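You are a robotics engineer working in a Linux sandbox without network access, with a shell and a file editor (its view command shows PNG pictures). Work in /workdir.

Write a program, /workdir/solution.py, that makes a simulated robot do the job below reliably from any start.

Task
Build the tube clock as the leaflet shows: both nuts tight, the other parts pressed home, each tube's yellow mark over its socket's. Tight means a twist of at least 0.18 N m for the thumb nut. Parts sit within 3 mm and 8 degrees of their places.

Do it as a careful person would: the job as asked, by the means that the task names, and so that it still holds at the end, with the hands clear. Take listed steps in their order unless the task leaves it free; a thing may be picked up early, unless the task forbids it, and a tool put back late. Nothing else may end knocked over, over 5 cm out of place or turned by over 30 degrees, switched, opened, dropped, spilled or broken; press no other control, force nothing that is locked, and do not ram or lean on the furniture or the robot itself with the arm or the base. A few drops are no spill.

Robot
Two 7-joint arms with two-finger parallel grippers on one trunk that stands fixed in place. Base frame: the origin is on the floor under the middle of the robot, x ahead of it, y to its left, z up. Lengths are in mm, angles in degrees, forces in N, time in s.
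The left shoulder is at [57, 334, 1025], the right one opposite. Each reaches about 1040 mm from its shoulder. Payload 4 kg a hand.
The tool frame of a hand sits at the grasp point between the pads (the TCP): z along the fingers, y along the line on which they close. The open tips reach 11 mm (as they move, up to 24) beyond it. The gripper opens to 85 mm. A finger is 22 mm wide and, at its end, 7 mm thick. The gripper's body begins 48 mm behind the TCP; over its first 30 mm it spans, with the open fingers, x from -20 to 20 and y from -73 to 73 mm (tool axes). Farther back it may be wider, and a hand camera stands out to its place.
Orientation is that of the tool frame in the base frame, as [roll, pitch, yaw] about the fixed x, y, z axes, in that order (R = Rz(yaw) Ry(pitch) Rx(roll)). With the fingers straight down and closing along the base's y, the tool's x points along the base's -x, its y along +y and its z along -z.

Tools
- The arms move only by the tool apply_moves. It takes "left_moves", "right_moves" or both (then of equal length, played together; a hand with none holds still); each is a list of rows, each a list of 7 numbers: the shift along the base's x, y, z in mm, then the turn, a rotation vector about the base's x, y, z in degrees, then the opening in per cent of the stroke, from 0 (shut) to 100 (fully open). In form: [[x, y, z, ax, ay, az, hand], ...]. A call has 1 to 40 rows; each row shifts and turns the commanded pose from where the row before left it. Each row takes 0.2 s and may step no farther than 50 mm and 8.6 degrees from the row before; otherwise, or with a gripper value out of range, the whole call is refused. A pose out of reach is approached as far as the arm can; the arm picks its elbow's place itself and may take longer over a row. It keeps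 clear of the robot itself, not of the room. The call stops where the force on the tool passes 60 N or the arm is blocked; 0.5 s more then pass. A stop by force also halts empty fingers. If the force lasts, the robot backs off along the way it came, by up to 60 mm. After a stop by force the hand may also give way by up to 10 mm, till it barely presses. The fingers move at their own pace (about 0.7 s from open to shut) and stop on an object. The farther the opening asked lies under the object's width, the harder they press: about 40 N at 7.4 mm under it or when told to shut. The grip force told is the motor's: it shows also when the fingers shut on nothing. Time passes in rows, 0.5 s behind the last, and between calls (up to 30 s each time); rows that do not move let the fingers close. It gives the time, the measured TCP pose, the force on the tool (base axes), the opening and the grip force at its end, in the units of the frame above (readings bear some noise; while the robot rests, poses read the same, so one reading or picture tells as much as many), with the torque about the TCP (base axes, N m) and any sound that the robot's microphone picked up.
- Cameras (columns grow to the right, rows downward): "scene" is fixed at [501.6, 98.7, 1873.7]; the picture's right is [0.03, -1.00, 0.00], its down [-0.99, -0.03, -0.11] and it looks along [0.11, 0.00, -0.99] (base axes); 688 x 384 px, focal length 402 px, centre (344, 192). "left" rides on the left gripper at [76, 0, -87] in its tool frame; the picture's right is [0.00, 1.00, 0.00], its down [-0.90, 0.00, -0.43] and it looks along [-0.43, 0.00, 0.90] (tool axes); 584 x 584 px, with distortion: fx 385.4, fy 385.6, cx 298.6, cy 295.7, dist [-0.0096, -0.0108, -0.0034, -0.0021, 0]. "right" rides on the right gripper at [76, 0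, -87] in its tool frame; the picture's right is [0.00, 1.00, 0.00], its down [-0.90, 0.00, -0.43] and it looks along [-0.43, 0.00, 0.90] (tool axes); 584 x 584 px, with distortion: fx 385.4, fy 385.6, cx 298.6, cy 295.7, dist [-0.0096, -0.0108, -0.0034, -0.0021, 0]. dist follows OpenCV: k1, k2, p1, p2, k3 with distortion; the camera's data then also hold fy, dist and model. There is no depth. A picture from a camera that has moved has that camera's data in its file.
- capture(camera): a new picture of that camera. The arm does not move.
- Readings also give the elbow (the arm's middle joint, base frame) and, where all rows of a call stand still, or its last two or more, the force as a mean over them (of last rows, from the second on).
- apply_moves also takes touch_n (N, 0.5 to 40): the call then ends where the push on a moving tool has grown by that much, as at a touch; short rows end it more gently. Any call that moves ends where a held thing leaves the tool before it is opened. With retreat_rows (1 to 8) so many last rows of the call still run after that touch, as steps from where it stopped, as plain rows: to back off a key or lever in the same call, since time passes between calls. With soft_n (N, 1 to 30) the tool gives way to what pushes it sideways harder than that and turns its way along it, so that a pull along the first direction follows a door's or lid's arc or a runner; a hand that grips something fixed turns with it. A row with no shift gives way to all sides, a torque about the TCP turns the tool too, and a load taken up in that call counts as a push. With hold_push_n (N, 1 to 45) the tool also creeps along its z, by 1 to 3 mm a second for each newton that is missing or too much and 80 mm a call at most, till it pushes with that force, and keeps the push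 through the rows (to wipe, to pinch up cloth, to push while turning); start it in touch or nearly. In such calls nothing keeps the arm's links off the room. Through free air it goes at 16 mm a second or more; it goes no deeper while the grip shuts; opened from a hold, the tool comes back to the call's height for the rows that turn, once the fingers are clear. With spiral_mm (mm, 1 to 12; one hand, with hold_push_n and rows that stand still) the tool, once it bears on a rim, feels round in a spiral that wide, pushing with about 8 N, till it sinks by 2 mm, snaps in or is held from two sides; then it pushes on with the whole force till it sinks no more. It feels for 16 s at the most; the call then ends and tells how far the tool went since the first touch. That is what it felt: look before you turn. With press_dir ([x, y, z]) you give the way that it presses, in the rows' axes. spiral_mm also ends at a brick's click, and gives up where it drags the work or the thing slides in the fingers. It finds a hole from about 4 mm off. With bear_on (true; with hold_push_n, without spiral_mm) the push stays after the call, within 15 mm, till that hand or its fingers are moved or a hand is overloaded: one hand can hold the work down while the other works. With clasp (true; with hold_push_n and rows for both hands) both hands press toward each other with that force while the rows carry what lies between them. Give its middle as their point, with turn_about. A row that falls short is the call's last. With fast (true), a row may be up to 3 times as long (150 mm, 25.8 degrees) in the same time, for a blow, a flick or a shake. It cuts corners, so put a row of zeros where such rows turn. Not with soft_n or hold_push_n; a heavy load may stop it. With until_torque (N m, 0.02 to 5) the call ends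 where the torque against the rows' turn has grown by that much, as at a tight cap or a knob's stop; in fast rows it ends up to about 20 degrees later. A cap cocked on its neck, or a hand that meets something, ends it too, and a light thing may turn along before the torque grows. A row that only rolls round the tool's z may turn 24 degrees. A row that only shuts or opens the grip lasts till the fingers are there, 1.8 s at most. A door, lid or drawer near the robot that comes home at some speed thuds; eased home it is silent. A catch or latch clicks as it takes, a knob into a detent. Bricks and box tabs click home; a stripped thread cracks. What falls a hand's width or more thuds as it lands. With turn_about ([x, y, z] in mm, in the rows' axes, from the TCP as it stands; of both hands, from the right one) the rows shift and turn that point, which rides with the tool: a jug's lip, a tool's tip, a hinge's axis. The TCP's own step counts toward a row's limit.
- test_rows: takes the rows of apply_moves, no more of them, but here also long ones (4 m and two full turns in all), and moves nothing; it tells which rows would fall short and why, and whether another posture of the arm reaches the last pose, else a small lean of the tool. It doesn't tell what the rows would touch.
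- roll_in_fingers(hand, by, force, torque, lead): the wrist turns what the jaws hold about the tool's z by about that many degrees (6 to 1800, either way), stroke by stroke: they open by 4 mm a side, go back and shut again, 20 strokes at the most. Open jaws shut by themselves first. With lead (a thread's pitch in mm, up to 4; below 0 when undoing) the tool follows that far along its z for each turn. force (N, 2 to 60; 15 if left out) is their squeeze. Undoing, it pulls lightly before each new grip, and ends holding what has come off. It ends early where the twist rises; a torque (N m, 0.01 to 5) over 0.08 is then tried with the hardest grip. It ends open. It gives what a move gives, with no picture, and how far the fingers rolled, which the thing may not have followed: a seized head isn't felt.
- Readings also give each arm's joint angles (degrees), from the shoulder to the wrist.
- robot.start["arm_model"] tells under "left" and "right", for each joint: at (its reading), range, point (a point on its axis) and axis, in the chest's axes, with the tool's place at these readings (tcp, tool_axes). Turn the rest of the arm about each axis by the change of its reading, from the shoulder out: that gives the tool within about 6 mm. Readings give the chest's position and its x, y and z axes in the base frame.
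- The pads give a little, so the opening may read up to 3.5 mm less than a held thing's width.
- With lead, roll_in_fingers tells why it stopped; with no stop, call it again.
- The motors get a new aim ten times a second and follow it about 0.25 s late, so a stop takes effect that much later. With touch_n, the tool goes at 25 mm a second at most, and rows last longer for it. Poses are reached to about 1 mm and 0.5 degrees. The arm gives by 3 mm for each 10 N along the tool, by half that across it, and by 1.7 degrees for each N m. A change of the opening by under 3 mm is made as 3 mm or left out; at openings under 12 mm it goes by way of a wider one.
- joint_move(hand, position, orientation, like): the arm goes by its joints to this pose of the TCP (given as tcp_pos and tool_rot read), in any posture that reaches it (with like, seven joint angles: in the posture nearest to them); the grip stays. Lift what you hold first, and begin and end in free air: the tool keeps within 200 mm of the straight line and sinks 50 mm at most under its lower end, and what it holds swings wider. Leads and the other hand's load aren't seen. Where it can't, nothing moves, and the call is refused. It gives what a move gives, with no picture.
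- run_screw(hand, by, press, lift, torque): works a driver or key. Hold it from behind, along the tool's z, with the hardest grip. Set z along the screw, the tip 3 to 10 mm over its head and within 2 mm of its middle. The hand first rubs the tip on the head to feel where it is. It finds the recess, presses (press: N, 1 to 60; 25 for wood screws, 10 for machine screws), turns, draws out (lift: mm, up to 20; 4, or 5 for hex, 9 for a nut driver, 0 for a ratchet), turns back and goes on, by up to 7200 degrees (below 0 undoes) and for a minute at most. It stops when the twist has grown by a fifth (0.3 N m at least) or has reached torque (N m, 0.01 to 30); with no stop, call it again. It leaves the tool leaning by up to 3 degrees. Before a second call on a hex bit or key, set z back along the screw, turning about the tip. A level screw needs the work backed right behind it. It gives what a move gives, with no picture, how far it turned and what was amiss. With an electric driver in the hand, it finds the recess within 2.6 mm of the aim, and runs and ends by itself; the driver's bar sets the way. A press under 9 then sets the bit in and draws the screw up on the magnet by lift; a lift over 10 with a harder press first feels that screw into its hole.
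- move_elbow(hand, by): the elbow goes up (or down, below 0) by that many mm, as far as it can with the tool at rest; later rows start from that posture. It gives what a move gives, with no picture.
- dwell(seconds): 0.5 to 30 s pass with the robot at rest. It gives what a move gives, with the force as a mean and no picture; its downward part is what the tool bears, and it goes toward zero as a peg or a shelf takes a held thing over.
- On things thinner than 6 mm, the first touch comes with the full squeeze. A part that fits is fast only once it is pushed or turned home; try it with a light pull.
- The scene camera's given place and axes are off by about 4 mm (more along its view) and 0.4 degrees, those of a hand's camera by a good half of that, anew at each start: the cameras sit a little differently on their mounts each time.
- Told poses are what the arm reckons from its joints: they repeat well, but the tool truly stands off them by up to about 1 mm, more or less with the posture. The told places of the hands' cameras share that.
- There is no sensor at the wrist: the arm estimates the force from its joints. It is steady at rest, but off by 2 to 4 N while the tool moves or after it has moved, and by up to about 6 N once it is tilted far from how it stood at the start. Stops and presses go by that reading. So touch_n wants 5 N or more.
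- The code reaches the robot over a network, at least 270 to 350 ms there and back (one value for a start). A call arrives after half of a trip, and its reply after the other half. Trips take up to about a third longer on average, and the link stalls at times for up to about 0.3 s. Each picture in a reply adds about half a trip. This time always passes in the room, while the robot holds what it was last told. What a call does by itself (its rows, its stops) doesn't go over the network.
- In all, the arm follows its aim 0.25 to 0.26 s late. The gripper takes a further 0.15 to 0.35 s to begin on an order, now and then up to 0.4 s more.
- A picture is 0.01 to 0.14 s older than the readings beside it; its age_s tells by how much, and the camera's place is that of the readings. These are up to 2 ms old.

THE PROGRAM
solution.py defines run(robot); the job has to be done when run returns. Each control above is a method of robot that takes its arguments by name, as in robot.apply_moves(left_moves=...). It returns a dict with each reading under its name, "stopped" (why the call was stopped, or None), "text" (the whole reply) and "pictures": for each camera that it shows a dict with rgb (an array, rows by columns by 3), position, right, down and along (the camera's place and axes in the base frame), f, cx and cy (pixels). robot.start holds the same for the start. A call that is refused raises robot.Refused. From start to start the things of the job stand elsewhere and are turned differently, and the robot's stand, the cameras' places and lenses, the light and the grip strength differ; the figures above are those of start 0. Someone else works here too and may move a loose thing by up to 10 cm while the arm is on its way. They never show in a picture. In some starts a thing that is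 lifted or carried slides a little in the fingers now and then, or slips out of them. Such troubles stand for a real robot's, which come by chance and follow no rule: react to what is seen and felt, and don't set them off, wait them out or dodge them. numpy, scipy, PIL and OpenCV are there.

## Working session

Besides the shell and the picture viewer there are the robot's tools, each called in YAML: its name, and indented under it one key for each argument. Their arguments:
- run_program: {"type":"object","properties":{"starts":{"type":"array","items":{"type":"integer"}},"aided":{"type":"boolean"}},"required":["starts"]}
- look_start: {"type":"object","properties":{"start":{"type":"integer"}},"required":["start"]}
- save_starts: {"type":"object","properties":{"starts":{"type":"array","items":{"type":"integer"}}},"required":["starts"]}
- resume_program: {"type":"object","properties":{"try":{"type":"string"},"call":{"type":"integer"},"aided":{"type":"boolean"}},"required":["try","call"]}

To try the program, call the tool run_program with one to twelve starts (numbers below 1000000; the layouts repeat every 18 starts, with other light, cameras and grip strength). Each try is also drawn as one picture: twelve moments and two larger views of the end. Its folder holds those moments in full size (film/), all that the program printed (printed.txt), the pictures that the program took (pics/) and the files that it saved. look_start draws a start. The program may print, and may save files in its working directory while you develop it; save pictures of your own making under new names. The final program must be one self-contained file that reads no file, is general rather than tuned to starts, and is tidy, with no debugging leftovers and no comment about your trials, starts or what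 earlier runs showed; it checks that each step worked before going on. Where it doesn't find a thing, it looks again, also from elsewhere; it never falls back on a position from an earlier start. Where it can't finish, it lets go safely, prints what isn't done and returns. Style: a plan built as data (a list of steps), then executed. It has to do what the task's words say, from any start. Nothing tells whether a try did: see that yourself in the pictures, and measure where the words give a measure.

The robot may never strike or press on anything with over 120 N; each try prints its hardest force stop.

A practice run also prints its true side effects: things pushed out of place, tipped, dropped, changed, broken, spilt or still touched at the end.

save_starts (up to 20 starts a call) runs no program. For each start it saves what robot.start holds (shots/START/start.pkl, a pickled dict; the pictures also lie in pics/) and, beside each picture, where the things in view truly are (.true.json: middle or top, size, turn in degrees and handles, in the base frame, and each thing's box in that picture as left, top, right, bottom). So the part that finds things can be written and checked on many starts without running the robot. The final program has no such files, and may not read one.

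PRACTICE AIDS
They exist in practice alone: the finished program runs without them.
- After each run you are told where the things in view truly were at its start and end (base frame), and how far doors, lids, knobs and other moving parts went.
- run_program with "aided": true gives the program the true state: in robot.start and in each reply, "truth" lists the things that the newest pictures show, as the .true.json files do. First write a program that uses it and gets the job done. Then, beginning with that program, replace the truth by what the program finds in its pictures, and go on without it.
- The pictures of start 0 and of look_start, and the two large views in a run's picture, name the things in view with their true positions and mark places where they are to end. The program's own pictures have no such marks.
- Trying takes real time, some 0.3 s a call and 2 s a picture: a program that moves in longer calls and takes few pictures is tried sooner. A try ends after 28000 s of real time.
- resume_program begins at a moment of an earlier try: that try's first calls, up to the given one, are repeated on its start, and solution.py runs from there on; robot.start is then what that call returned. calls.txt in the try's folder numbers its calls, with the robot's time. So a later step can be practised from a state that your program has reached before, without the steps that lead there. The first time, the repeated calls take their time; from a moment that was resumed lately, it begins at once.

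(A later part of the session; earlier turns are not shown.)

```bash
cd /workdir && cat dev/src/0_head.py dev/src/a_geo.py dev/src/b_shapes.py dev/src/c_view.py
```

```text
import itertools

import cv2
import numpy as np
from scipy import ndimage
from scipy.spatial import ConvexHull
from scipy.spatial.transform import Rotation

# ---------------------------------------------------------------- poses

UP = np.array([0.0, 0.0, 1.0])


def unit(v):
    v = np.asarray(v, float)
    return v / (np.linalg.norm(v, axis=-1, keepdims=True) + 1e-12)


def frame(R=None, p=(0, 0, 0)):
    T = np.eye(4)
    if R is not None:
        T[:3, :3] = R
    T[:3, 3] = p
    return T


def shift(x=0.0, y=0.0, z=0.0):
    return frame(None, (x, y, z))


def turn(axis, degrees):
    if isinstance(axis, str):
        axis = np.eye(3)["xyz".index(axis)]
    return frame(cv2.Rodrigues(unit(axis) * np.radians(degrees))[0])


def inv(T):
    return frame(T[:3, :3].T, -T[:3, :3].T @ T[:3, 3])


def put(T, points):
    return np.asarray(points, float) @ T[:3, :3].T + T[:3, 3]


def rotvec(R):
    return Rotation.from_matrix(R[:3, :3]).as_rotvec(degrees=True)


def nudged(T, step):
    """T shifted by step[:3] (mm) and turned about its own origin by step[3:] (degrees)."""
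    R = cv2.Rodrigues(np.radians(np.asarray(step[3:], float)))[0]
    return frame(R @ T[:3, :3], T[:3, 3] + step[:3])


def gap(A, B):
    """The step that takes pose A to pose B."""
    return np.r_[B[:3, 3] - A[:3, 3], rotvec(B[:3, :3] @ A[:3, :3].T)]


def angle(a, b):
    return float(np.degrees(np.arccos(np.clip(unit(a) @ unit(b), -1, 1))))


def axes_zy(z, y):
    """The rotation whose z axis is z and whose y axis lies nearest to y."""
    z = unit(z)
    x = unit(np.cross(y, z))
    return np.array([x, np.cross(z, x), z]).T



def lattice(*axes):
    return np.array(list(itertools.product(*axes)), float)
# ---------------------------------------------------------------- shapes

SEE_THROUGH = ("clear", "smoke")


class Solid:
    """A convex piece of a part, with its colour; 'edges' tells whether its outline is crisp."""

    def __init__(self, points, colour, edges=True):
        points = np.asarray(points, float)
        hull = ConvexHull(points)
        self.colour, self.points = colour, points[hull.vertices]
        self.planes = hull.equations[np.unique(hull.equations.round(4) + 0.0, axis=0, return_index=True)[1]]
        self.triangles, self.facing = points[hull.simplices], hull.equations[:, :3]
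        self.centre = (self.points.min(0) + self.points.max(0)) / 2
        self.radius = np.linalg.norm(self.points - self.centre, axis=1).max()
        self.edges = [np.r_[points[np.delete(corners, k)].ravel(), self.facing[i], self.facing[j]]
                      for i, corners in enumerate(hull.simplices) for k, j in enumerate(hull.neighbors[i])
                      if edges and i < j and self.facing[i] @ self.facing[j] < 0.9995]

    def entry(self, origins, directions):
        """For each ray, the multiple of its direction at which it enters the solid (inf if never)."""
        height = origins @ self.planes[:, :3].T + self.planes[:, 3]
        rate = directions @ self.planes[:, :3].T
        t = -height / np.where(np.abs(rate) < 1e-9, 1e-9, rate)
        enter = np.where(rate <= -1e-9, t, -np.inf).max(1)
        leave = np.where(rate > -1e-9, t, np.inf).min(1)
        return np.where((enter < leave) & (leave > 0), enter, np.inf)

    def distance(self, points):
        return (points @ self.planes[:, :3].T + self.planes[:, 3]).max(1)


def box(x, y, z, colour, edges=True):
    """Each of x, y and z is a (from, to) pair, or a half width about zero."""
    spans = [(-s, s) if np.isscalar(s) else s for s in (x, y, z)]
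    return Solid(list(itertools.product(*spans)), colour, edges)


def lathe(profile, colour, at=(0, 0), sides=24, edges=True, phase=0.0):
    """A round piece about an upright axis; profile is a list of (radius, z)."""
    a = np.radians(phase) + np.arange(sides) * 2 * np.pi / sides
    rings = [np.c_[at[0] + r * np.cos(a), at[1] + r * np.sin(a), np.full(sides, z)] for r, z in profile]
    return Solid(np.vstack(rings), colour, edges)


class Shape:
    """A rigid thing made of solids, in its own frame."""

    def __init__(self, solids):
        self.solids = solids
        self.opaque = [s for s in solids if s.colour not in SEE_THROUGH]
        self.corners = np.vstack([s.points for s in solids])
        self.hull = self.corners[np.unique((lattice(*[(-1, -0.4, 0.4, 1)] * 3) @ self.corners.T).argmax(1))]
        self.centre = (self.corners.min(0) + self.corners.max(0)) / 2
        self.radius = np.linalg.norm(self.corners - self.centre, axis=1).max()
        self.edges = np.array([e for s in solids for e in s.edges]).reshape(-1, 4, 3)

    def blocks(self, points, eye):
        """Which of the points this shape hides from the eye."""
        rays = eye - points
        reach = np.linalg.norm(rays, axis=1)
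        rays = rays / reach[:, None]
        origins, hidden = points + 0.15 * rays, np.zeros(len(points), bool)
        for solid in self.opaque:
            near = np.flatnonzero(~hidden & (np.linalg.norm(np.cross(solid.centre - origins, rays), axis=1)
                                             < solid.radius))
            if len(near):
                hidden[near] = solid.entry(origins[near], rays[near]) < reach[near]
        return hidden

    def outline(self, eye, spacing):
        """Points on the solids' outlines as far as they show from the eye, and the outlines' directions."""
        a, b, n0, n1 = self.edges.transpose(1, 0, 2)
        sight = unit(eye - (a + b) / 2)
        shown = (n0 * sight).sum(1) * (n1 * sight).sum(1) < 0
        a, b = a[shown], b[shown]
        ends = np.cumsum(np.linalg.norm(b - a, axis=1))
        marks = np.arange(spacing / 2, ends[-1], spacing)
        k = np.searchsorted(ends, marks)
        along = unit(b - a)[k]
        points = b[k] - along * (ends[k] - marks)[:, None]
        seen = ~self.blocks(points + 0.03 * unit(n0 + n1)[shown][k], eye)
        return points[seen], along[seen]

    def distance(self, points):
        return np.min([s.distance(points) for s in self.solids], axis=0)

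# ---------------------------------------------------------------- pictures

class View:
    """A picture with its distortion taken out, and the pose of its camera."""

    def __init__(self, picture, pose=None):
        self.K = np.array([[picture["f"], 0, picture["cx"]],
                           [0, picture.get("fy", picture["f"]), picture["cy"]], [0, 0, 1.0]])
        self.rgb = np.ascontiguousarray(picture["rgb"])
        self.size = self.rgb.shape[1::-1]
        if picture.get("dist") is not None:
            maps = cv2.initUndistortRectifyMap(self.K, np.array(picture["dist"], float), None, self.K,
                                               self.size, cv2.CV_32FC1)
            self.rgb = cv2.remap(self.rgb, *maps, cv2.INTER_CUBIC, borderMode=cv2.BORDER_REPLICATE)
        u, _, vt = np.linalg.svd(np.array([picture["right"], picture["down"], picture["along"]]).T)
        self.told = frame(u @ vt, picture["position"])
        self.T = self.told if pose is None else pose
        self.free = np.ones(self.rgb.shape[:2], bool)
        self.smooth = cv2.GaussianBlur(self.rgb.astype(np.float32), (0, 0), 0.6)

    @property
    def eye(self):
        return self.T[:3, 3]

    def pixel(self, points, T=None):
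        T = self.T if T is None else T
        q = (np.asarray(points, float) - T[:3, 3]) @ T[:3, :3]
        return q[..., :2] / np.maximum(q[..., 2:], 1.0) * np.diag(self.K)[:2] + self.K[:2, 2]

    def rays(self, pixels):
        q = (np.asarray(pixels, float) - self.K[:2, 2]) / np.diag(self.K)[:2]
        return unit(np.concatenate([q, np.ones(q.shape[:-1] + (1,))], -1) @ self.T[:3, :3].T)

    def on_level(self, pixels, z):
        d = self.rays(pixels)
        return self.eye + d * ((z - self.eye[2]) / np.minimum(d[..., 2:], -1e-3))

    def covered(self, shape, T):
        """The pixels that this shape takes up."""
        mask = np.zeros(self.size[::-1], np.uint8)
        for solid in shape.solids:
            points = put(T, solid.points)
            if ((points - self.eye) @ self.T[:3, 2]).min() > 3:
                cv2.fillConvexPoly(mask, cv2.convexHull(np.rint(self.pixel(points)).astype(np.int32)), 1)
        return mask > 0

    def shows(self, pixels, margin=3):
        u, v = np.rint(pixels[..., 0]).astype(int), np.rint(pixels[..., 1]).astype(int)
        inside = (u >= margin) & (v >= margin) & (u < self.size[0] - margin) & (v < self.size[1] - margin)
        return inside & self.free[np.clip(v, 0, self.size[1] - 1), np.clip(u, 0, self.size[0] - 1)]


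def sample(image, pixels):
    """The image's values at a two-dimensional array of pixels."""
    return cv2.remap(image, pixels.astype(np.float32), None, cv2.INTER_LINEAR, borderMode=cv2.BORDER_REPLICATE)


def edge_matches(view, points, along, reach):
    """Near each projected edge point, the picture's own edge: its pixel, the normal and a weight."""
    uv = view.pixel(points)
    tangent = view.pixel(points + 0.5 * along) - uv
    keep = view.shows(uv, reach + 2) & (np.linalg.norm(tangent, axis=1) > 0.1)
    points, uv, tangent = points[keep], uv[keep], unit(tangent[keep])
    if not len(uv):
        return points, uv, uv, np.zeros(0)
    normal = tangent[:, ::-1] * [1, -1]
    steps = np.arange(-reach - 1, reach + 1.01, 0.5)
    across = uv[:, None] + steps[:, None] * normal[:, None]
    profile = sum(sample(view.smooth, across + s * tangent[:, None]) for s in (-1.2, 0, 1.2)) / 3
    slope = np.linalg.norm(profile[:, 2:] - profile[:, :-2], axis=2)
    inner, steps = slope[:, 1:-1], steps[2:-2]
    peak = (inner >= slope[:, :-2]) & (inner > slope[:, 2:])
    merit = peak * np.sqrt(inner) * np.exp(-0.5 * (steps / (0.7 * reach)) ** 2)
    k, n = merit.argmax(1), np.arange(len(uv))
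    a, b, c = slope[n, k], slope[n, k + 1], slope[n, k + 2]
    offset = steps[k] + 0.25 * np.clip((a - c) / np.minimum(a - 2 * b + c, -1e-6), -2, 2)
    weight = np.clip((b - 4) / 16, 0, 1) * peak[n, k]
    return points, uv + offset[:, None] * normal, normal, weight
```

```bash
cd /workdir && cat dev/src/d_fit.py dev/src/d_look.py dev/src/e_kit.py
```

```text
# ---------------------------------------------------------------- fitting shapes to pictures

def firmness(sigmas, R=np.eye(3)):
    """The weight matrix of a pose that is known to within these spreads (mm, degrees) along the axes R."""
    A = np.kron(np.eye(2), R[:3, :3])
    return A @ np.diag(np.asarray(sigmas, float) ** -2) @ A.T


def edge_terms(shape, T, view, reach, spacing, others=()):
    """How the shape's edges at pose T miss those in the picture: slopes, misses (pixels) and weights."""
    points, along = shape.outline(put(inv(T), view.eye), spacing)
    points, along = put(T, points), along @ T[:3, :3].T
    for other, pose in others:
        seen = ~other.blocks(put(inv(pose), points), put(inv(pose), view.eye))
        points, along = points[seen], along[seen]
    points, found, normal, weight = edge_matches(view, points, along, reach)
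    uv = view.pixel(points)
    slope = np.stack([((view.pixel(points + 0.01 * e) - uv) * normal).sum(1) * 100 for e in np.eye(3)], 1)
    return np.c_[slope, np.radians(np.cross(points - T[:3, 3], slope))], ((found - uv) * normal).sum(1), weight


def fit_edges(shape, T, views, prior, reaches=(4, 3, 2, 2), spacing=1.2, others=(), anchor=None):
    """Draws the shape onto the pictures' edges. Gives the pose and the share of its edges that were met."""
    anchor, met = T if anchor is None else anchor, 0.0
    for reach in reaches:
        J, miss, weight = map(np.concatenate, zip(*(edge_terms(shape, T, v, reach, spacing, others) for v in views)))
        if len(miss) < 12:
            return T, 0.0
        step = np.zeros(6)
        for width in (0.6, 0.4, 0.3):
            w = weight / (1 + ((miss - J @ step) / (width * reach)) ** 2) ** 2
            step = np.linalg.solve(J.T @ (J * w[:, None]) + prior, J.T @ (w * miss) - prior @ gap(anchor, T))
        T = nudged(T, step)
        met = float(np.mean((np.abs(miss - J @ step) < 0.8) * weight))
    return T, met


def edge_sweep(shape, T, view, offsets, spacing=1.5):
    """For each shift of the shape, how strong the picture's edges are along its outline."""
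    points, along = shape.outline(put(inv(T), view.eye), spacing)
    points, along = put(T, points), along @ T[:3, :3].T
    seen = view.shows(view.pixel(points))
    points, along = points[seen], along[seen]
    normal = unit(view.pixel(points + 0.5 * along) - view.pixel(points))[:, ::-1] * [1, -1]
    uv = view.pixel(points + offsets[:, None])
    slope = np.linalg.norm(sample(view.smooth, uv + normal) - sample(view.smooth, uv - normal), axis=2)
    return np.sqrt(np.minimum(slope, 60)).mean(1)


# ---------------------------------------------------------------- the hand

MOUNT = frame(np.array([[0, 1, 0], [-0.9031, 0, -0.4294], [-0.4294, 0, 0.9031]]).T, (75.7, 0, -87))
STROKE = 85.0


def tip_depth(width):
    """How far the finger tips reach beyond the TCP at this opening."""
    return np.sqrt(57.15 ** 2 - (width / 2 - 6) ** 2) - 33.1


def pads(width):
    """The two finger pads as the hand's camera sees them, in the tool frame."""
    tip, arc = tip_depth(width), np.radians(np.linspace(0, 90, 5))
    rim = [(11, tip - 37.5)] + list(zip(6.3 + 4.7 * np.cos(arc), tip - 4.7 + 4.7 * np.sin(arc)))
    solids = []
    for side in (-1, 1):
        def span(a, b):
            return sorted((side * (width / 2 + a), side * (width / 2 + b)))
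        solids += [Solid([(s * x, y, z) for x, z in rim for s in (-1, 1) for y in span(*layer)], "black")
                   for layer in ((0, 1.5), (1.5, 6.55))]
        solids += [box(13.5, span(1.5, 30), (tip - 70, tip - 39), "black", False),
                   box(6.5, span(6.7, 13), (tip - 45, tip - 8), "black", False)]
    return Shape(solids)


def hand_shape(width):
    """The gripper's fingers and palm at this opening, in the tool frame."""
    tip, solids = tip_depth(width), [box(20, 38, (-80, -48), "black", False)]
    for side in (-1, 1):
        def slab(half, *corners):
            return Solid([(x, side * y, z) for x in (-half, half) for y, z in corners], "black", False)
        y = width / 2
        solids += [slab(11.3, (y, tip), (y + 7, tip), (y, tip - 38), (y + 7, tip - 38)),
                   slab(7, (y + 7, tip - 2), (y + 13.5, tip - 8), (y + 7, tip - 42), (y + 15, tip - 42)),
                   slab(14, (y + 1, tip - 38), (y + 15, tip - 38), (y + 1, tip - 56), (y + 31, tip - 52), (y + 31, tip - 62)),
                   slab(20, (y + 1, tip - 46), (y + 12, tip - 46), (y + 14, tip - 54), (6, -84), (20, -88)),
                   slab(14, (y + 19, tip - 54), (y + 31, tip - 54), (y / 2 + 40, -98), (y / 2 + 52, -92))]
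    return Shape(solids)


def find_mount(pictures, width):
    """The camera's pose in the tool frame, from the open fingers, which stay put from picture to picture."""
    views, shape, T = [View(p, MOUNT) for p in pictures], pads(width), np.eye(4)
    mean = View(dict(pictures[0], rgb=np.mean([p["rgb"] for p in pictures], 0).astype(np.uint8)), MOUNT)
    offsets = lattice(np.arange(-10, 10.1, 0.5), np.arange(-10, 10.1, 0.5), np.arange(-10, 10.1, 1.25))
    offsets = offsets @ MOUNT[:3, :3].T
    T[:3, 3] = offsets[edge_sweep(shape, T, mean, offsets).argmax()]
    T, met = fit_edges(shape, T, views, firmness([4, 4, 4, 0.1, 0.1, 0.1]), (3, 2, 2, 2), 1.0)
    return inv(T) @ MOUNT, met

# ---------------------------------------------------------------- colours

MAT, WOOD = (62, 83, 115), (157, 117, 77)
# For each material: how often it shows a gloss, and its colours with their darkest and lightest shade.
MATERIALS = {
    "mat": (0.1, [(MAT, 0.6, 1.3), (MAT, 0.8, 1.2), (MAT, 0.25, 0.9)]),
    "wood": (0.2, [(WOOD, 0.6, 1.3), (WOOD, 0.8, 1.2), (WOOD, 0.2, 0.9), ((135, 106, 80), 0.5, 1.4)]),
    "black": (0.25, [((55, 55, 59), 0.1, 1.6)]),
    "hole": (0.1, [((70, 68, 66), 0.1, 3.0), ((75, 82, 95), 0.2, 2.0)]),
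    "white": (0.1, [((233, 227, 224), 0.25, 1.6)]),
    "silver": (0.1, [((190, 190, 194), 0.3, 2.5), ((190, 190, 194), 0.08, 1.2), ((170, 155, 145), 0.3, 1.5)]),
    "mica": (0.1, [((150, 147, 145), 0.3, 1.8), ((90, 92, 98), 0.5, 1.6)]),
    "brass": (0.2, [((206, 161, 70), 0.3, 2.5)]),
    "yellow": (0.15, [((213, 166, 52), 0.2, 1.7)]),
    "orange": (0.15, [((205, 103, 33), 0.3, 1.6)]),
    "red": (0.5, [((150, 50, 48), 0.3, 1.6)]),
    "green": (0.5, [((40, 105, 68), 0.12, 1.5)]),
    "navy": (0.5, [((56, 78, 168), 0.12, 1.5)]),
    "brown": (0.2, [((101, 76, 64), 0.2, 1.6)]),
    "smoke": (0.15, [((55, 55, 59), 0.4, 1.8), ((66, 70, 80), 0.4, 1.6), ((90, 76, 62), 0.4, 1.6),
                     ((120, 85, 62), 0.4, 2.5)]),
}
NAMES, EXPLAINED = [*MATERIALS, "ground", "mirror"], 0
BINS, LOWEST, BIN_SIZES = (30, 64, 64), np.array([2.25, -1.0, -1.3]), np.array([0.115, 0.04, 0.05])


def tones(rgb):
    """Brightness, redness and yellowness."""
    r, g, b = np.moveaxis(np.log(np.asarray(rgb, np.float32) + 10), -1, 0)
    return np.stack([g, r - g, g - b], -1)


def colour_bins(rgb):
    cell = np.clip(((tones(rgb) - LOWEST) / BIN_SIZES).astype(np.int32), 0, np.array(BINS) - 1)
    return np.ravel_multi_index(tuple(np.moveaxis(cell, -1, 0)), BINS).astype(np.int32)


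def evidence_table():
    """How much each colour speaks for each material (-1 to 1) and, in further rows, for lying beside it."""
    random, odds = np.random.default_rng(0), {}
    for name, (glossy, colours) in MATERIALS.items():
        picks = random.integers(len(colours), size=60000)
        rgb, dark, light = (np.array(column, float)[picks] for column in zip(*colours))
        shade = np.exp(random.uniform(np.log(dark), np.log(light)))[:, None]
        gloss = (random.random(len(rgb)) < glossy) * np.exp(random.normal(-3.5, 1.6, len(rgb)))
        seen = 255 * ((rgb / 255) ** 2.2 * shade + gloss[:, None]) ** (1 / 2.2) + random.normal(0, 2, rgb.shape)
        if name not in ("mat", "wood"):
            blur = np.maximum(random.uniform(-0.7, 0.45, len(rgb)), 0)[:, None]
            seen += blur * (0.85 * np.array([MAT, MAT, WOOD])[random.integers(3, size=len(rgb))] - seen)
        counts = np.bincount(colour_bins(np.clip(seen, 0, 255)), minlength=np.prod(BINS)).reshape(BINS)
        odds[name] = ndimage.gaussian_filter(counts / len(rgb), 1.0).ravel() + 2e-6
    ground, things = (odds["mat"] + odds["wood"]) / 2, np.mean([odds[name] for name in NAMES[2:-2]], 0)
    ratios = [odds[name] / (things if name in ("mat", "wood") else 0.6 * ground + 0.4 * things) for name in MATERIALS]
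    table = np.tanh(np.log([*ratios, ground / things]) / 2)
    table = np.vstack([table, np.maximum(table[NAMES.index("silver")], np.minimum(table[-1], -0.1))])
    table = np.vstack([table, np.maximum(table[NAMES.index("ground")], -0.6 * table)]).astype(np.float32)
    table[:, EXPLAINED] = np.repeat([0, 0.3], len(NAMES))
    table[NAMES.index("ground"), EXPLAINED] = 0.3
    return table


EVIDENCE = evidence_table()


def colour_gain(rgb, gain):
    """The gains that give the mat and the table their known colours; the old ones if these hardly show."""
    for slack in (0.25, 0.12, 0.08):
        seen, steps = tones(rgb * gain), []
        for known in (MAT, WOOD):
            near = (np.abs(seen - tones(known)) < (4 * slack, slack, 1.3 * slack)).all(1)
            steps += [(near.sum(), np.log(known / np.median(rgb[near] * gain, 0)))] if near.mean() > 0.03 else []
        if steps:
            gain = gain * np.exp(sum(n ** 0.5 * step for n, step in steps) / sum(n ** 0.5 for n, _ in steps))
    return gain


# ---------------------------------------------------------------- matching shapes by their colours

class Looks:
    """What a shape looks like from all sides: points with the material seen there, and a rim of ground."""

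    INSIDE, RIM = 72, 32

    def __init__(self, shape):
        self.shape = shape
        self.points = np.ones((11 ** 3, 4, self.INSIDE + self.RIM), np.float32)
        self.materials = np.full((11 ** 3, self.INSIDE + self.RIM), -1, np.int32)

    def draw(self, key):
        shape, random = self.shape, np.random.default_rng(key)
        axes = axes_zy(np.array(np.unravel_index(key, (11, 11, 11))) - 5, (0.37, 0.53, 0.76))
        cell, flat = 0.6 + shape.radius / 90, shape.corners @ axes
        u, v = np.meshgrid(*(np.arange(flat[:, k].min() - 4 - cell, flat[:, k].max() + 4 + cell, cell) for k in (0, 1)))
        origins = np.c_[u.ravel(), v.ravel(), np.full(u.size, 500.0)] @ axes.T
        order, material = np.full(u.size, np.inf), np.full(u.size, -1)
        for solid in shape.solids:
            near = np.flatnonzero(np.hypot(*((origins - solid.centre) @ axes[:, :2]).T) < solid.radius)
            depth = solid.entry(origins[near], -axes[None, :, 2]) + {"smoke": 1e3, "clear": 2e3}.get(solid.colour, 0)
            first = depth < order[near]
            order[near[first]] = depth[first]
            material[near[first]] = -1 if solid.colour == "clear" else NAMES.index(solid.colour)
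        away = ndimage.distance_transform_edt(np.isinf(order).reshape(u.shape), cell)
        nearest = ndimage.distance_transform_edt((material < 0).reshape(u.shape), return_indices=True)[1]
        nearest = np.ravel_multi_index(nearest, u.shape).ravel()
        inside = np.flatnonzero(material >= 0)
        inside = inside[np.lexsort((random.random(len(inside)), material[inside]))]
        share = np.cumsum(np.bincount(material[inside])[material[inside]] ** -0.5)
        inside = inside[np.searchsorted(share, (np.arange(self.INSIDE) + 0.5) / self.INSIDE * share[-1])]
        rim = random.choice(np.flatnonzero(np.abs(away - 1.5 - cell) < 0.9 + cell / 2), self.RIM)
        chosen = np.r_[inside, rim]
        self.points[key, :3] = (origins[chosen] - order[nearest[chosen], None] % 1e3 * axes[:, 2]).T
        self.materials[key] = np.r_[material[inside], material[nearest[rim]] + len(NAMES)]

    def scores(self, poses, views, rim=1.0):
        """How well the pictures' colours bear out the shape at each of the poses (-1 to 1); rim weighs the rim."""
        total, count = np.zeros(len(poses)), np.zeros(len(poses))
        weights = np.r_[np.ones(self.INSIDE), np.full(self.RIM, rim)].astype(np.float32)
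        middles = poses[:, :3, :3] @ self.shape.centre + poses[:, :3, 3]
        for view in views:
            margin = -self.shape.radius * view.K[0, 0] / np.linalg.norm(middles - view.eye, axis=1)
            uv = view.pixel(middles)
            shown = np.flatnonzero(((uv > margin[:, None]) & (uv < view.size - margin[:, None])).all(1))
            for some in (shown[k:k + 600] for k in range(0, len(shown), 600)):
                sight = unit(np.einsum("nji,nj->ni", poses[some, :3, :3], view.eye - middles[some]))
                keys = (np.rint(sight * 5).astype(int) + 5) @ (121, 11, 1)
                for key in np.unique(keys[self.materials[keys, 0] < 0]):
                    self.draw(key)
                lens = (view.K @ inv(view.T)[:3] @ poses[some]).astype(np.float32)
                q = lens @ self.points[keys]
                u, v = (np.clip(q[:, k] / q[:, 2] + 0.5, 0, view.size[k] - 1).astype(np.int32) for k in (0, 1))
                bins = view.bins.take(v * view.size[0] + u)
                total[some] += (EVIDENCE.take(self.materials[keys] * EVIDENCE.shape[1] + bins) * (bins >= 0)) @ weights
                count[some] += (bins >= 0) @ weights
        return total / np.maximum(count + 25, weights.sum())

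    def climb(self, T, views, spread, rounds=8, size=300, rim=1.0, axes=np.eye(3)):
        """The best pose near T. The spread (mm and degrees, along the axes) is where the search begins."""
        random, best = np.random.default_rng(1), np.zeros(6)
        mean, width = np.zeros(6), np.array(spread, float)
        middle = put(T, self.shape.centre)
        for _ in range(rounds):
            steps = np.vstack([best, mean, mean + width * random.normal(size=(size, 6))])
            poses = np.tile(np.eye(4), (len(steps), 1, 1))
            poses[:, :3, :3] = Rotation.from_rotvec(steps[:, 3:] @ axes[:3, :3].T, degrees=True).as_matrix() @ T[:3, :3]
            poses[:, :3, 3] = middle + steps[:, :3] @ axes[:3, :3].T - poses[:, :3, :3] @ self.shape.centre
            scores = self.scores(poses, views, rim)
            order = np.argsort(0.003 * ((steps / spread) ** 2).sum(1) - scores)
            best, top = steps[order[0]], steps[order[:size // 12]]
            mean, width = top.mean(0), 0.75 * top.std(0) + 0.25 * width
        return poses[order[0]], float(scores[order[0]])
# ---------------------------------------------------------------- the kit
# Every part has z up and its front towards -y as it sits in the finished clock, with z = 0 at its foot.

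MAT_Z, MAT_THICKNESS, BENCH = 762.0, 12.0, np.array([[430.0, 940.0], [-620.0, 700.0]])
BOARD_Z, SOCKET_Z, SOCKET_Y, REAR_Y = 28.5, 39.0, -31.0, 26.0
TUBE_XS, LAMP_XS = (-102.5, -73.5, -14.5, 14.5, 73.5, 102.5), (-44.0, 44.0)
POST_XS, SHAFT_XS = (-108.0, 108.0), (-31.0, 31.0)
MODULES = {"driver": (-63.0, 17, 12, "green"), "timer": (0.0, 14, 14, "navy"), "power": (63.0, 16, 10, "red")}


def about(middle, half):
    return middle - half, middle + half


def base_shape():
    solids = [box(128, 58, (0, 27), "brown", False), box(122.1, 52.8, (BOARD_Z - 0.05, BOARD_Z), "black")]
    rim = (SOCKET_Z - 0.05, SOCKET_Z)
    for x in TUBE_XS:
        solids += [box(about(x, 12), about(SOCKET_Y, 12), (BOARD_Z, rim[0]), "white", False),
                   box(about(x, 5.8), about(SOCKET_Y, 3.3), rim, "hole")]
    for x in LAMP_XS:
        solids += [box(about(x, 7), about(SOCKET_Y, 7), (BOARD_Z, rim[0]), "white", False),
                   lathe([(3.27, z) for z in rim], "hole", (x, SOCKET_Y))]
    for x in POST_XS:
        solids += [lathe([(6, BOARD_Z), (6, 57)], "brass", (x, REAR_Y), 6, phase=30),
                   lathe([(3, 57), (3, 72.7), (2, 73.7)], "silver", (x, REAR_Y), 16)]
    for x in SHAFT_XS:
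        solids += [box(about(x, 6.2), about(REAR_Y, 6.2), (BOARD_Z, 38.5), "green"),
                   lathe([(4.4, 38.5), (4.4, 62.5)], "silver", (x, REAR_Y), 16),
                   lathe([(2.9, 62.5), (2.9, 72.9), (2.2, 73.6)], "silver", (x, REAR_Y), 16)]
    for x, length, width, colour in MODULES.values():
        solids.append(box(about(x, length + 2), about(REAR_Y, width + 2), (BOARD_Z, BOARD_Z + 0.05), colour))
        for y in about(REAR_Y, width - 3.5):
            solids += [box(about(x, length - 2), about(y, 2.4), (BOARD_Z + 0.1, 31), "black"),
                       box(about(x, length - 4), about(y, 0.7), (31, 37), "brass", False)]
    return Shape(solids)


def module_shape(name, *fittings):
    _, length, width, colour = MODULES[name]
    solids = [box(length, width, (8.5, 10), colour), *fittings]
    for y in about(0, width - 3.5):
        solids += [box(length - 1.05, about(y, 3.5), (0, 8.5), "black"),
                   box(length - 3.9, about(y, 1.05), (-0.05, 0), "black")]
    return Shape(solids)


def tube_shape():
    peg = [(sx * (5.5 - cut), sy * (3 - cut), z) for sx in (-1, 1) for sy in (-1, 1)
           for cut, z in ((1.1, 0), (0, 1.8), (0, 8))]
    return Shape([Solid(peg, "black"), lathe([(10.1, 8), (10.1, 19)], "black"),
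                  box(3, (-10.6, -9), (10.5, 16.5), "yellow"),
                  *(lathe([(7.9, z - 0.3), (7.9, z + 0.3)], "mica") for z in (21, 57)),
                  lathe([(8.2, 19), (8.2, 58)], "smoke", edges=False),
                  lathe([(9, 19), (9, 59), (6.5, 65), (1, 70)], "clear", sides=16, edges=False)])


def plate_shape():
    holes = [lathe([(radius, 4), (radius, 4.03)], "black", (x, 0)) for xs, radius in ((POST_XS, 3.5), (SHAFT_XS, 5.15))
             for x in xs]
    return Shape([box(122, 24, (0, 4), "brass"), *holes])


SHAPES = {
    "driver": module_shape("driver", box((-14.4, 3.7), 3.5, (10, 12.2), "black"), box((9.5, 14.5), 6, (10, 15.3), "white")),
    "timer": module_shape("timer", lathe([(7.5, 10), (7.5, 13.8)], "silver", (-4, 0)),
                          box((7, 11), 4, (10, 12), "black")),
    "power": module_shape("power", box((-12.5, -1.7), 5.4, (10, 16), "yellow"),
                          lathe([(4.9, 10), (4.9, 21.1), (4.3, 21.7)], "black", (8, 0))),
    "plate": plate_shape(),
    "nut": Shape([lathe([(7, 0), (7, 5)], "mirror"), lathe([(12.8, 5), (12.8, 15)], "mirror"),
                  lathe([(3.15, -0.05), (3.15, 0)], "hole"), lathe([(3.15, 15), (3.15, 15.05)], "hole")]),
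    "knob": Shape([lathe([(11, 0), (9.95, 15.5), (8.5, 17)], "black"), lathe([(7.6, 17), (7.6, 17.2)], "yellow"),
                   lathe([(3, -0.05), (3, 0)], "black")]),
    "lamp": Shape([lathe([(2.2, 0), (3, 1.2), (3, 8)], "black", sides=16), lathe([(5.7, 8), (5.7, 22)], "black"),
                   lathe([(5.5, 22), (5.5, 49.7), (4.5, 51.6), (3, 53.8)], "orange")]),
    "tube": tube_shape(),
    "base": base_shape(),
    "rack": Shape([box(95, 15, (0, 12), "black")]),
}
LOOKS = {kind: Looks(shape) for kind, shape in SHAPES.items()}
BASE = SHAPES["base"]
```

```bash
cd /workdir && cat dev/src/f_arm.py dev/src/g_find.py
```

```text
# ---------------------------------------------------------------- the arms

UPPER_ARM, FOREARM, WRIST_TO_TCP, SWIVEL = 420.8, 314.3, 309.5, 35.0
ROW_MM, ROW_DEGREES, ROWS_A_CALL = 45.0, 8.0, 40


class Trouble(Exception):
    """A step didn't go as it should."""


def signed_angle(a, b, axis):
    return np.degrees(np.arctan2((np.cross(a, b) * axis).sum(-1), (a * b).sum(-1)))


def between(A, B, step=ROW_MM, winding=0):
    """Poses from A (left out) to B: the tool's z swings the short way, and its roll makes so many more turns."""
    axis = np.cross(A[:3, 2], B[:3, 2])
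    axis = axis if np.linalg.norm(axis) > 1e-6 else A[:3, 0]
    swing = angle(A[:3, 2], B[:3, 2])
    roll = signed_angle((turn(axis, swing) @ A)[:3, 0], B[:3, 0], B[:3, 2]) + 360 * winding
    way = B[:3, 3] - A[:3, 3]
    n = int(np.ceil(max(1, np.linalg.norm(way) / step, np.hypot(swing, roll) / ROW_DEGREES)))
    return [frame((turn(axis, s * swing) @ A @ turn("z", s * roll))[:3, :3], A[:3, 3] + s * way)
            for s in np.arange(1, n + 1) / n]


class Arm:
    """One arm with its gripper and camera. Its poses are in the frame that both arms share."""

    def __init__(self, robot, name):
        self.robot, self.name, self.side = robot, name, 1 if name == "left" else -1
        model = robot.start["arm_model"][name]
        self.shoulder = np.array(robot.start["chest position"]) + [*model["point"][0][:2], 0]
        self.limits = np.array(model["range"])
        self.offset, self.mount, self.opening = np.zeros(3), MOUNT, STROKE
        self.part, self.grasp, self.gain = None, None, np.ones(3)
        self.read(robot.start)
        self.pose = self.measured

    def read(self, reply):
        def value(key):
            return np.array(reply[f"{self.name}_{key}"], float)
        self.measured = frame(Rotation.from_euler("xyz", value("tool_rot"), degrees=True).as_matrix(),
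                              value("tcp_pos") + self.offset)
        self.width, self.force, self.joints = float(value("width")), value("contact_force"), value("joint angles")
        self.elbow, self.stopped, self.text = value("elbow"), reply["stopped"], reply["text"]

    def elbow_circle(self, poses):
        """The wrist's place, the middle and radius of the elbow's circle, and the circle's up and out."""
        wrist = poses[..., :3, 3] - WRIST_TO_TCP * poses[..., :3, 2]
        span = np.linalg.norm(wrist - self.shoulder, axis=-1, keepdims=True)
        ahead = (wrist - self.shoulder) / span
        foot = (UPPER_ARM ** 2 - FOREARM ** 2 + span ** 2) / (2 * span)
        up = unit(UP - ahead[..., 2:] * ahead)
        radius = np.sqrt(np.maximum(UPPER_ARM ** 2 - foot ** 2, 1))
        return wrist, self.shoulder + foot * ahead, radius, up, self.side * np.cross(up, ahead)

    @property
    def swivel(self):
        _, middle, _, up, out = self.elbow_circle(self.measured)
        return float(np.degrees(np.arctan2((self.elbow - middle) @ out, (self.elbow - middle) @ up)))

    def posture(self, poses, swivel=SWIVEL):
        """The joint angles for these poses, and the reach (mm) that is left."""
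        wrist, middle, radius, up, out = self.elbow_circle(poses)
        elbow = middle + radius * (np.cos(np.radians(swivel)) * up + np.sin(np.radians(swivel)) * out)
        links = [UP, unit(elbow - self.shoulder), unit(wrist - elbow), poses[..., :3, 2]]
        hinges = [np.array([0, 1.0, 0])] + [unit(np.cross(a, b)) for a, b in zip(links, links[1:])]
        hinges.append(-poses[..., :3, 1])
        joints = []
        for k, link in enumerate(links):
            joints.append(signed_angle(hinges[k], hinges[k + 1], link) * (self.side if k else -self.side))
            if k < 3:
                joints.append(signed_angle(link, links[k + 1], hinges[k + 1]))
        return np.stack(joints, -1), UPPER_ARM + FOREARM - np.linalg.norm(wrist - self.shoulder, axis=-1)

    def strain(self, poses):
        """How awkward these poses are for the arm: 0 at ease, inf if out of reach."""
        joints, spare = self.posture(poses)
        room = np.minimum(joints - self.limits[:, 0], self.limits[:, 1] - joints)
        least = np.minimum(np.minimum(room[..., :6].min(-1), joints[..., 5] - 8), spare)
        return np.where(least < 7, np.inf, np.maximum(1 - least / 30, 0) + np.maximum(1 - room[..., 6] / 25, 0))

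    def wound(self, A, B, step=ROW_MM):
        """The poses from A to B, rolling the way that keeps the last joint off its stops."""
        def worst(poses):
            rolls = np.unwrap(self.posture(np.array([A, *poses]))[0][:, 6], period=360)
            return np.abs(rolls - 360 * np.round((rolls[0] - self.joints[6]) / 360))[-1]
        return min((between(A, B, step, winding) for winding in (0, -1, 1)), key=worst)

    def rows(self, poses):
        return [[*map(float, gap(A, B)), self.opening / STROKE * 100] for A, B in zip([self.pose, *poses], poses)]

    def follow(self, poses, **options):
        """Moves through the poses; tells whether the tool got to the last one."""
        for first in range(0, len(poses), ROWS_A_CALL):
            some = poses[first:first + ROWS_A_CALL]
            self.read(self.robot.apply_moves(**{self.name + "_moves": self.rows(some)}, **options))
            miss = gap(self.measured, some[-1])
            if self.stopped or "out of reach" in self.text or np.linalg.norm(miss[:3]) > 6:
                self.pose = self.measured
                return False
            self.pose = some[-1]
        return True

    def go(self, goal, step=ROW_MM, **options):
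        return self.follow(between(self.pose, goal, step), **options)

    def stay(self, rows=1, **options):
        self.follow([self.pose] * rows, **options)
        if options:
            self.pose = self.measured

    def grip(self, opening):
        self.opening = float(np.clip(opening, 0, STROKE))
        self.stay()

    def command(self, control, **arguments):
        self.read(getattr(self.robot, control)(hand=self.name, **arguments))
        self.pose = self.measured

    def picture(self):
        return self.robot.capture(camera=self.name)["pictures"][self.name]

    def view(self, picture):
        view = View(picture)
        view.tool = shift(*self.offset) @ view.told @ inv(MOUNT)
        view.T = view.tool @ self.mount
        view.free = ~view.covered(hand_shape(self.width), view.tool)
        floor = view.on_level(lattice(*[np.arange(4, n, 8) for n in view.size[::-1]])[:, ::-1], MAT_Z)
        bench = view.free[4::8, 4::8].ravel() & (np.abs(floor[:, :2] - (750, 0)) < (200, 650)).all(1)
        if bench.sum() > 300:
            self.gain = colour_gain(view.smooth[4::8, 4::8].reshape(-1, 3)[bench], self.gain)
        view.colours = colour_bins(view.smooth * self.gain)
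        view.colours[[0, -1]] = view.colours[:, [0, -1]] = -1
        view.bins = np.where(view.free, view.colours, -1)
        return view

    def look(self):
        view = self.view(self.picture())
        self.pose = view.tool
        return view
# ---------------------------------------------------------------- finding things

CELL = 2.0
COUNTS = {"base": 1, "plate": 1, "rack": 2, "lamp": 2, "tube": 6, "driver": 1, "power": 1, "timer": 1, "nut": 2, "knob": 2}
KEY_COLOURS = {"base": ["white"], "plate": ["brass"], "rack": ["black"], "lamp": ["orange"], "tube": ["black"],
               "driver": ["green"], "power": ["red", "yellow"], "timer": ["navy"], "nut": ["silver"],
               "knob": ["black", "yellow"]}
SPIN_STEPS = {"driver": 180, "power": 180, "timer": 90, "tube": 15, "base": 180}


def attitudes(kind):
    """The ways in which a thing of this kind can lie, as poses."""
    upright, flipped, on_side = np.eye(4), turn("x", 180), turn("x", 90)
    if kind in MODULES:
        ways = [(upright, 20), (flipped, 20), (turn("x", 100), 20), (turn("x", -100), 20), (turn("y", 90), 30), (turn("y", -90), 30)]
        ways += [(turn(axis, lean), 30) for axis in "xy" for lean in (-32, 32)]
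    elif kind == "tube":
        ways = [(on_side @ turn("z", roll), 12) for roll in (90, 180, 270)] + [(turn("x", lean), 12) for lean in (76, 104)]
    elif kind in ("nut", "knob"):
        ways = [(upright, 360), (flipped, 360), (turn("x", 28), 45), (turn("x", 56), 30), (on_side, 30)]
    elif kind == "lamp":
        ways = [(upright, 360), (on_side, 15)]
    else:
        ways = [(upright, 6)]
    return np.array([turn("z", yaw) @ way for way, step in ways for yaw in range(0, 360, step)])


class Bench:
    """The work top: the mat, and a map of the heights of all that stands on it."""

    def __init__(self, views):
        self.grid = np.stack(np.meshgrid(*(np.arange(*span, CELL) for span in BENCH), indexing="ij"), -1)
        blue = ndimage.binary_opening(self.evidence(views, "mat", MAT_Z) > 0.2, iterations=4)
        patches = ndimage.label(blue)[0]
        blue &= np.bincount(patches.ravel())[patches] > 500
        if not blue.any():
            raise Trouble("the mat isn't in view")
        corners = cv2.boxPoints(cv2.minAreaRect(self.grid[blue].astype(np.float32)))
        self.mat = Solid([(*corner, z) for corner in corners for z in (MAT_Z - MAT_THICKNESS, MAT_Z)], "mat")
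        self.on_table = self.grid[..., 0] > corners[:, 0].min() - 12
        self.ground = self.with_things(np.full(blue.shape, MAT_Z - MAT_THICKNESS), [(Shape([self.mat]), np.eye(4))])

    def lookups(self, views, material, z):
        """For each view and cell, how much the colour seen at height z speaks for the material (nan if unseen)."""
        points = np.dstack([self.grid, np.broadcast_to(z, self.grid.shape[:2])])
        for view in views:
            u, v = np.moveaxis(np.clip(view.pixel(points) + 0.5, 0, np.array(view.size) - 1).astype(int), -1, 0)
            yield np.where(view.bins[v, u] >= 0, EVIDENCE[NAMES.index(material)][view.bins[v, u]], np.nan)

    def evidence(self, views, material, z):
        seen = np.array(list(self.lookups(views, material, z)))
        return np.nansum(seen, 0) / np.maximum(np.isfinite(seen).sum(0), 1)

    def cells(self, points):
        index = np.rint((points[..., :2] - BENCH[:, 0]) / CELL).astype(int)
        return tuple(np.moveaxis(np.clip(index, 0, np.array(self.grid.shape[:2]) - 1), -1, 0))

    def with_things(self, heights, things):
        """The map of heights with these shapes standing in it."""
        heights = heights.copy()
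        for shape, T in things:
            for solid in shape.solids:
                (i0, i1), (j0, j1) = self.cells(np.array([put(T, solid.points).min(0), put(T, solid.points).max(0)]))
                patch = heights[i0:i1 + 1, j0:j1 + 1]
                above = np.c_[self.grid[i0:i1 + 1, j0:j1 + 1].reshape(-1, 2), np.full(patch.size, 2000.0)]
                np.maximum(patch, 2000 - solid.entry(put(inv(T), above), -T[None, 2, :3]).reshape(patch.shape), out=patch)
        return heights

    def footprint(self, things, margin):
        taken = self.with_things(np.zeros(self.ground.shape), things) > 0
        return ndimage.distance_transform_edt(~taken, CELL) <= margin if taken.any() else taken

    def occupied(self, views):
        """The cells that show something other than the mat or the table."""
        return (self.evidence(views, "ground", self.ground + 9) < 0) & self.on_table

    def candidates(self, kind, views, where, rest, count):
        """The likeliest poses of things of this kind that lie in the cells 'where' on the heights 'rest'."""
        shape, turns = SHAPES[kind], attitudes(kind)
        keyed = np.max([self.evidence(views, material, rest + 9) for material in KEY_COLOURS[kind]], 0) > 0.2
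        where = where & (ndimage.distance_transform_edt(~keyed, CELL) < 0.7 * shape.radius - 5)
        step = 2 if shape.radius < 50 else 4
        places = self.grid[::step, ::step][where[::step, ::step]]
        if not len(places):
            return []
        poses = np.tile(turns[:, None], (1, len(places), 1, 1))
        for R, trial in zip(turns, poses):
            trial[:, :2, 3] = places - put(R, shape.centre)[:2]
            under = put(R, shape.hull)
            trial[:, 2, 3] = (rest[self.cells(trial[:, None, :3, 3] + under)] - under[:, 2]).max(1)
        scores, found = np.array([LOOKS[kind].scores(trial, views, 1.5) for trial in poses]), []
        while len(found) < count and scores.max() > 0.1:
            near = np.linalg.norm(places - places[scores.max(0).argmax()], axis=1) < min(0.8 * shape.radius, 25)
            here, fits = np.where(near, scores, -1), []
            while len(fits) < 3 and here.max() > max(0.1, scores.max() - 0.15):
                a, k = np.unravel_index(here.argmax(), here.shape)
                T = settle(kind, poses[a, k], views, 3, 15 if shape.radius < 25 else 8)
                fits.append((T, merit(kind, T, views) - self.oddness(kind, T, rest)))
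                here[turns[:, :3, 2] @ turns[a, :3, 2] > 0.9] = -1
            found.append(max(fits, key=lambda fit: fit[1]))
            scores[:, near] = -1
        return sorted(found, key=lambda fit: -fit[1])

    def oddness(self, kind, T, rest):
        """What speaks against a pose: that it floats or is sunk, or isn't upright."""
        under = put(T, SHAPES[kind].hull)
        floating = abs((under[:, 2] - rest[self.cells(under)]).min())
        return np.clip(0.03 * (floating - 2), 0, 0.15) + 0.05 * (kind != "tube" and T[2, 2] < 0.97)

    def search(self, kind, views, where, rest, count):
        """Leads to so many things of this kind and to some runners-up, each a pose and how sure it is."""
        found = []
        for T, sureness in self.candidates(kind, views, where, rest, 2 * count + 8):
            if all(np.linalg.norm(middle(kind, T) - middle(kind, P)) > 0.55 * SHAPES[kind].radius for P, _ in found):
                if len(found) < count and sureness > 0.6:
                    explain(views, SHAPES[kind], T)
                found.append((T, sureness))
        return found


def middle(kind, T):
    return put(T, SHAPES[kind].centre)


def showing(views, shape, T):
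    return [view for view in views if view.shows(view.pixel(put(T, shape.hull))).mean() > 0.25]


def best_spin(kind, T, views, rim=1.0):
    """Of the poses that differ from T by a turn about the part's own z, the one that the colours bear out best."""
    spins = np.array([T @ turn("z", spin) for spin in range(0, 360, SPIN_STEPS.get(kind, 360))])
    return spins[(LOOKS[kind].scores(spins, views, rim) + 0.01 * (np.arange(len(spins)) == 0)).argmax()]


def settle(kind, T, views, mm, degrees):
    """The pose of a lying thing that is known to within about so many mm and degrees."""
    big, views = SHAPES[kind].radius > 50, showing(views, SHAPES[kind], T)
    if not views:
        return T
    spread = np.array([mm, mm, mm, 0.2, 0.2, degrees / 3] if big else [mm, mm, mm, degrees, degrees, degrees])
    T, _ = LOOKS[kind].climb(T, views, spread)
    T, _ = LOOKS[kind].climb(best_spin(kind, T, views), views, spread / 2, rounds=4)
    return fit_edges(SHAPES[kind], T, views, firmness(spread / 2), (4, 3, 2, 2), 1.5 if big else 1.0)[0]


def merit(kind, T, views):
    """How well the pictures' colours and edges bear out a thing at this pose."""
    views = showing(views, SHAPES[kind], T)
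    if not views:
        return -1.0
    _, miss, weight = map(np.concatenate, zip(*(edge_terms(SHAPES[kind], T, view, 2, 1.5) for view in views)))
    return LOOKS[kind].scores(T[None], views, 2.5)[0] + 0.5 * ((np.abs(miss) < 1) * weight).sum() / (len(miss) + 10)


def explain(views, shape, T):
    """Marks the pixels that a known thing accounts for, so that they speak for nothing else."""
    for colour in {solid.colour for solid in shape.solids} - {"clear"}:
        piece = Shape([solid for solid in shape.solids if solid.colour == colour])
        for view in (view for view in views if view.shows(view.pixel(put(T, piece.corners))).any()):
            mask = cv2.dilate(view.covered(piece, T).astype(np.uint8), np.ones((3, 3))) > 0
            mask[mask] = (EVIDENCE[NAMES.index(colour)][view.bins[mask]] > 0) & (view.bins[mask] >= 0)
            view.bins[mask] = EXPLAINED
```

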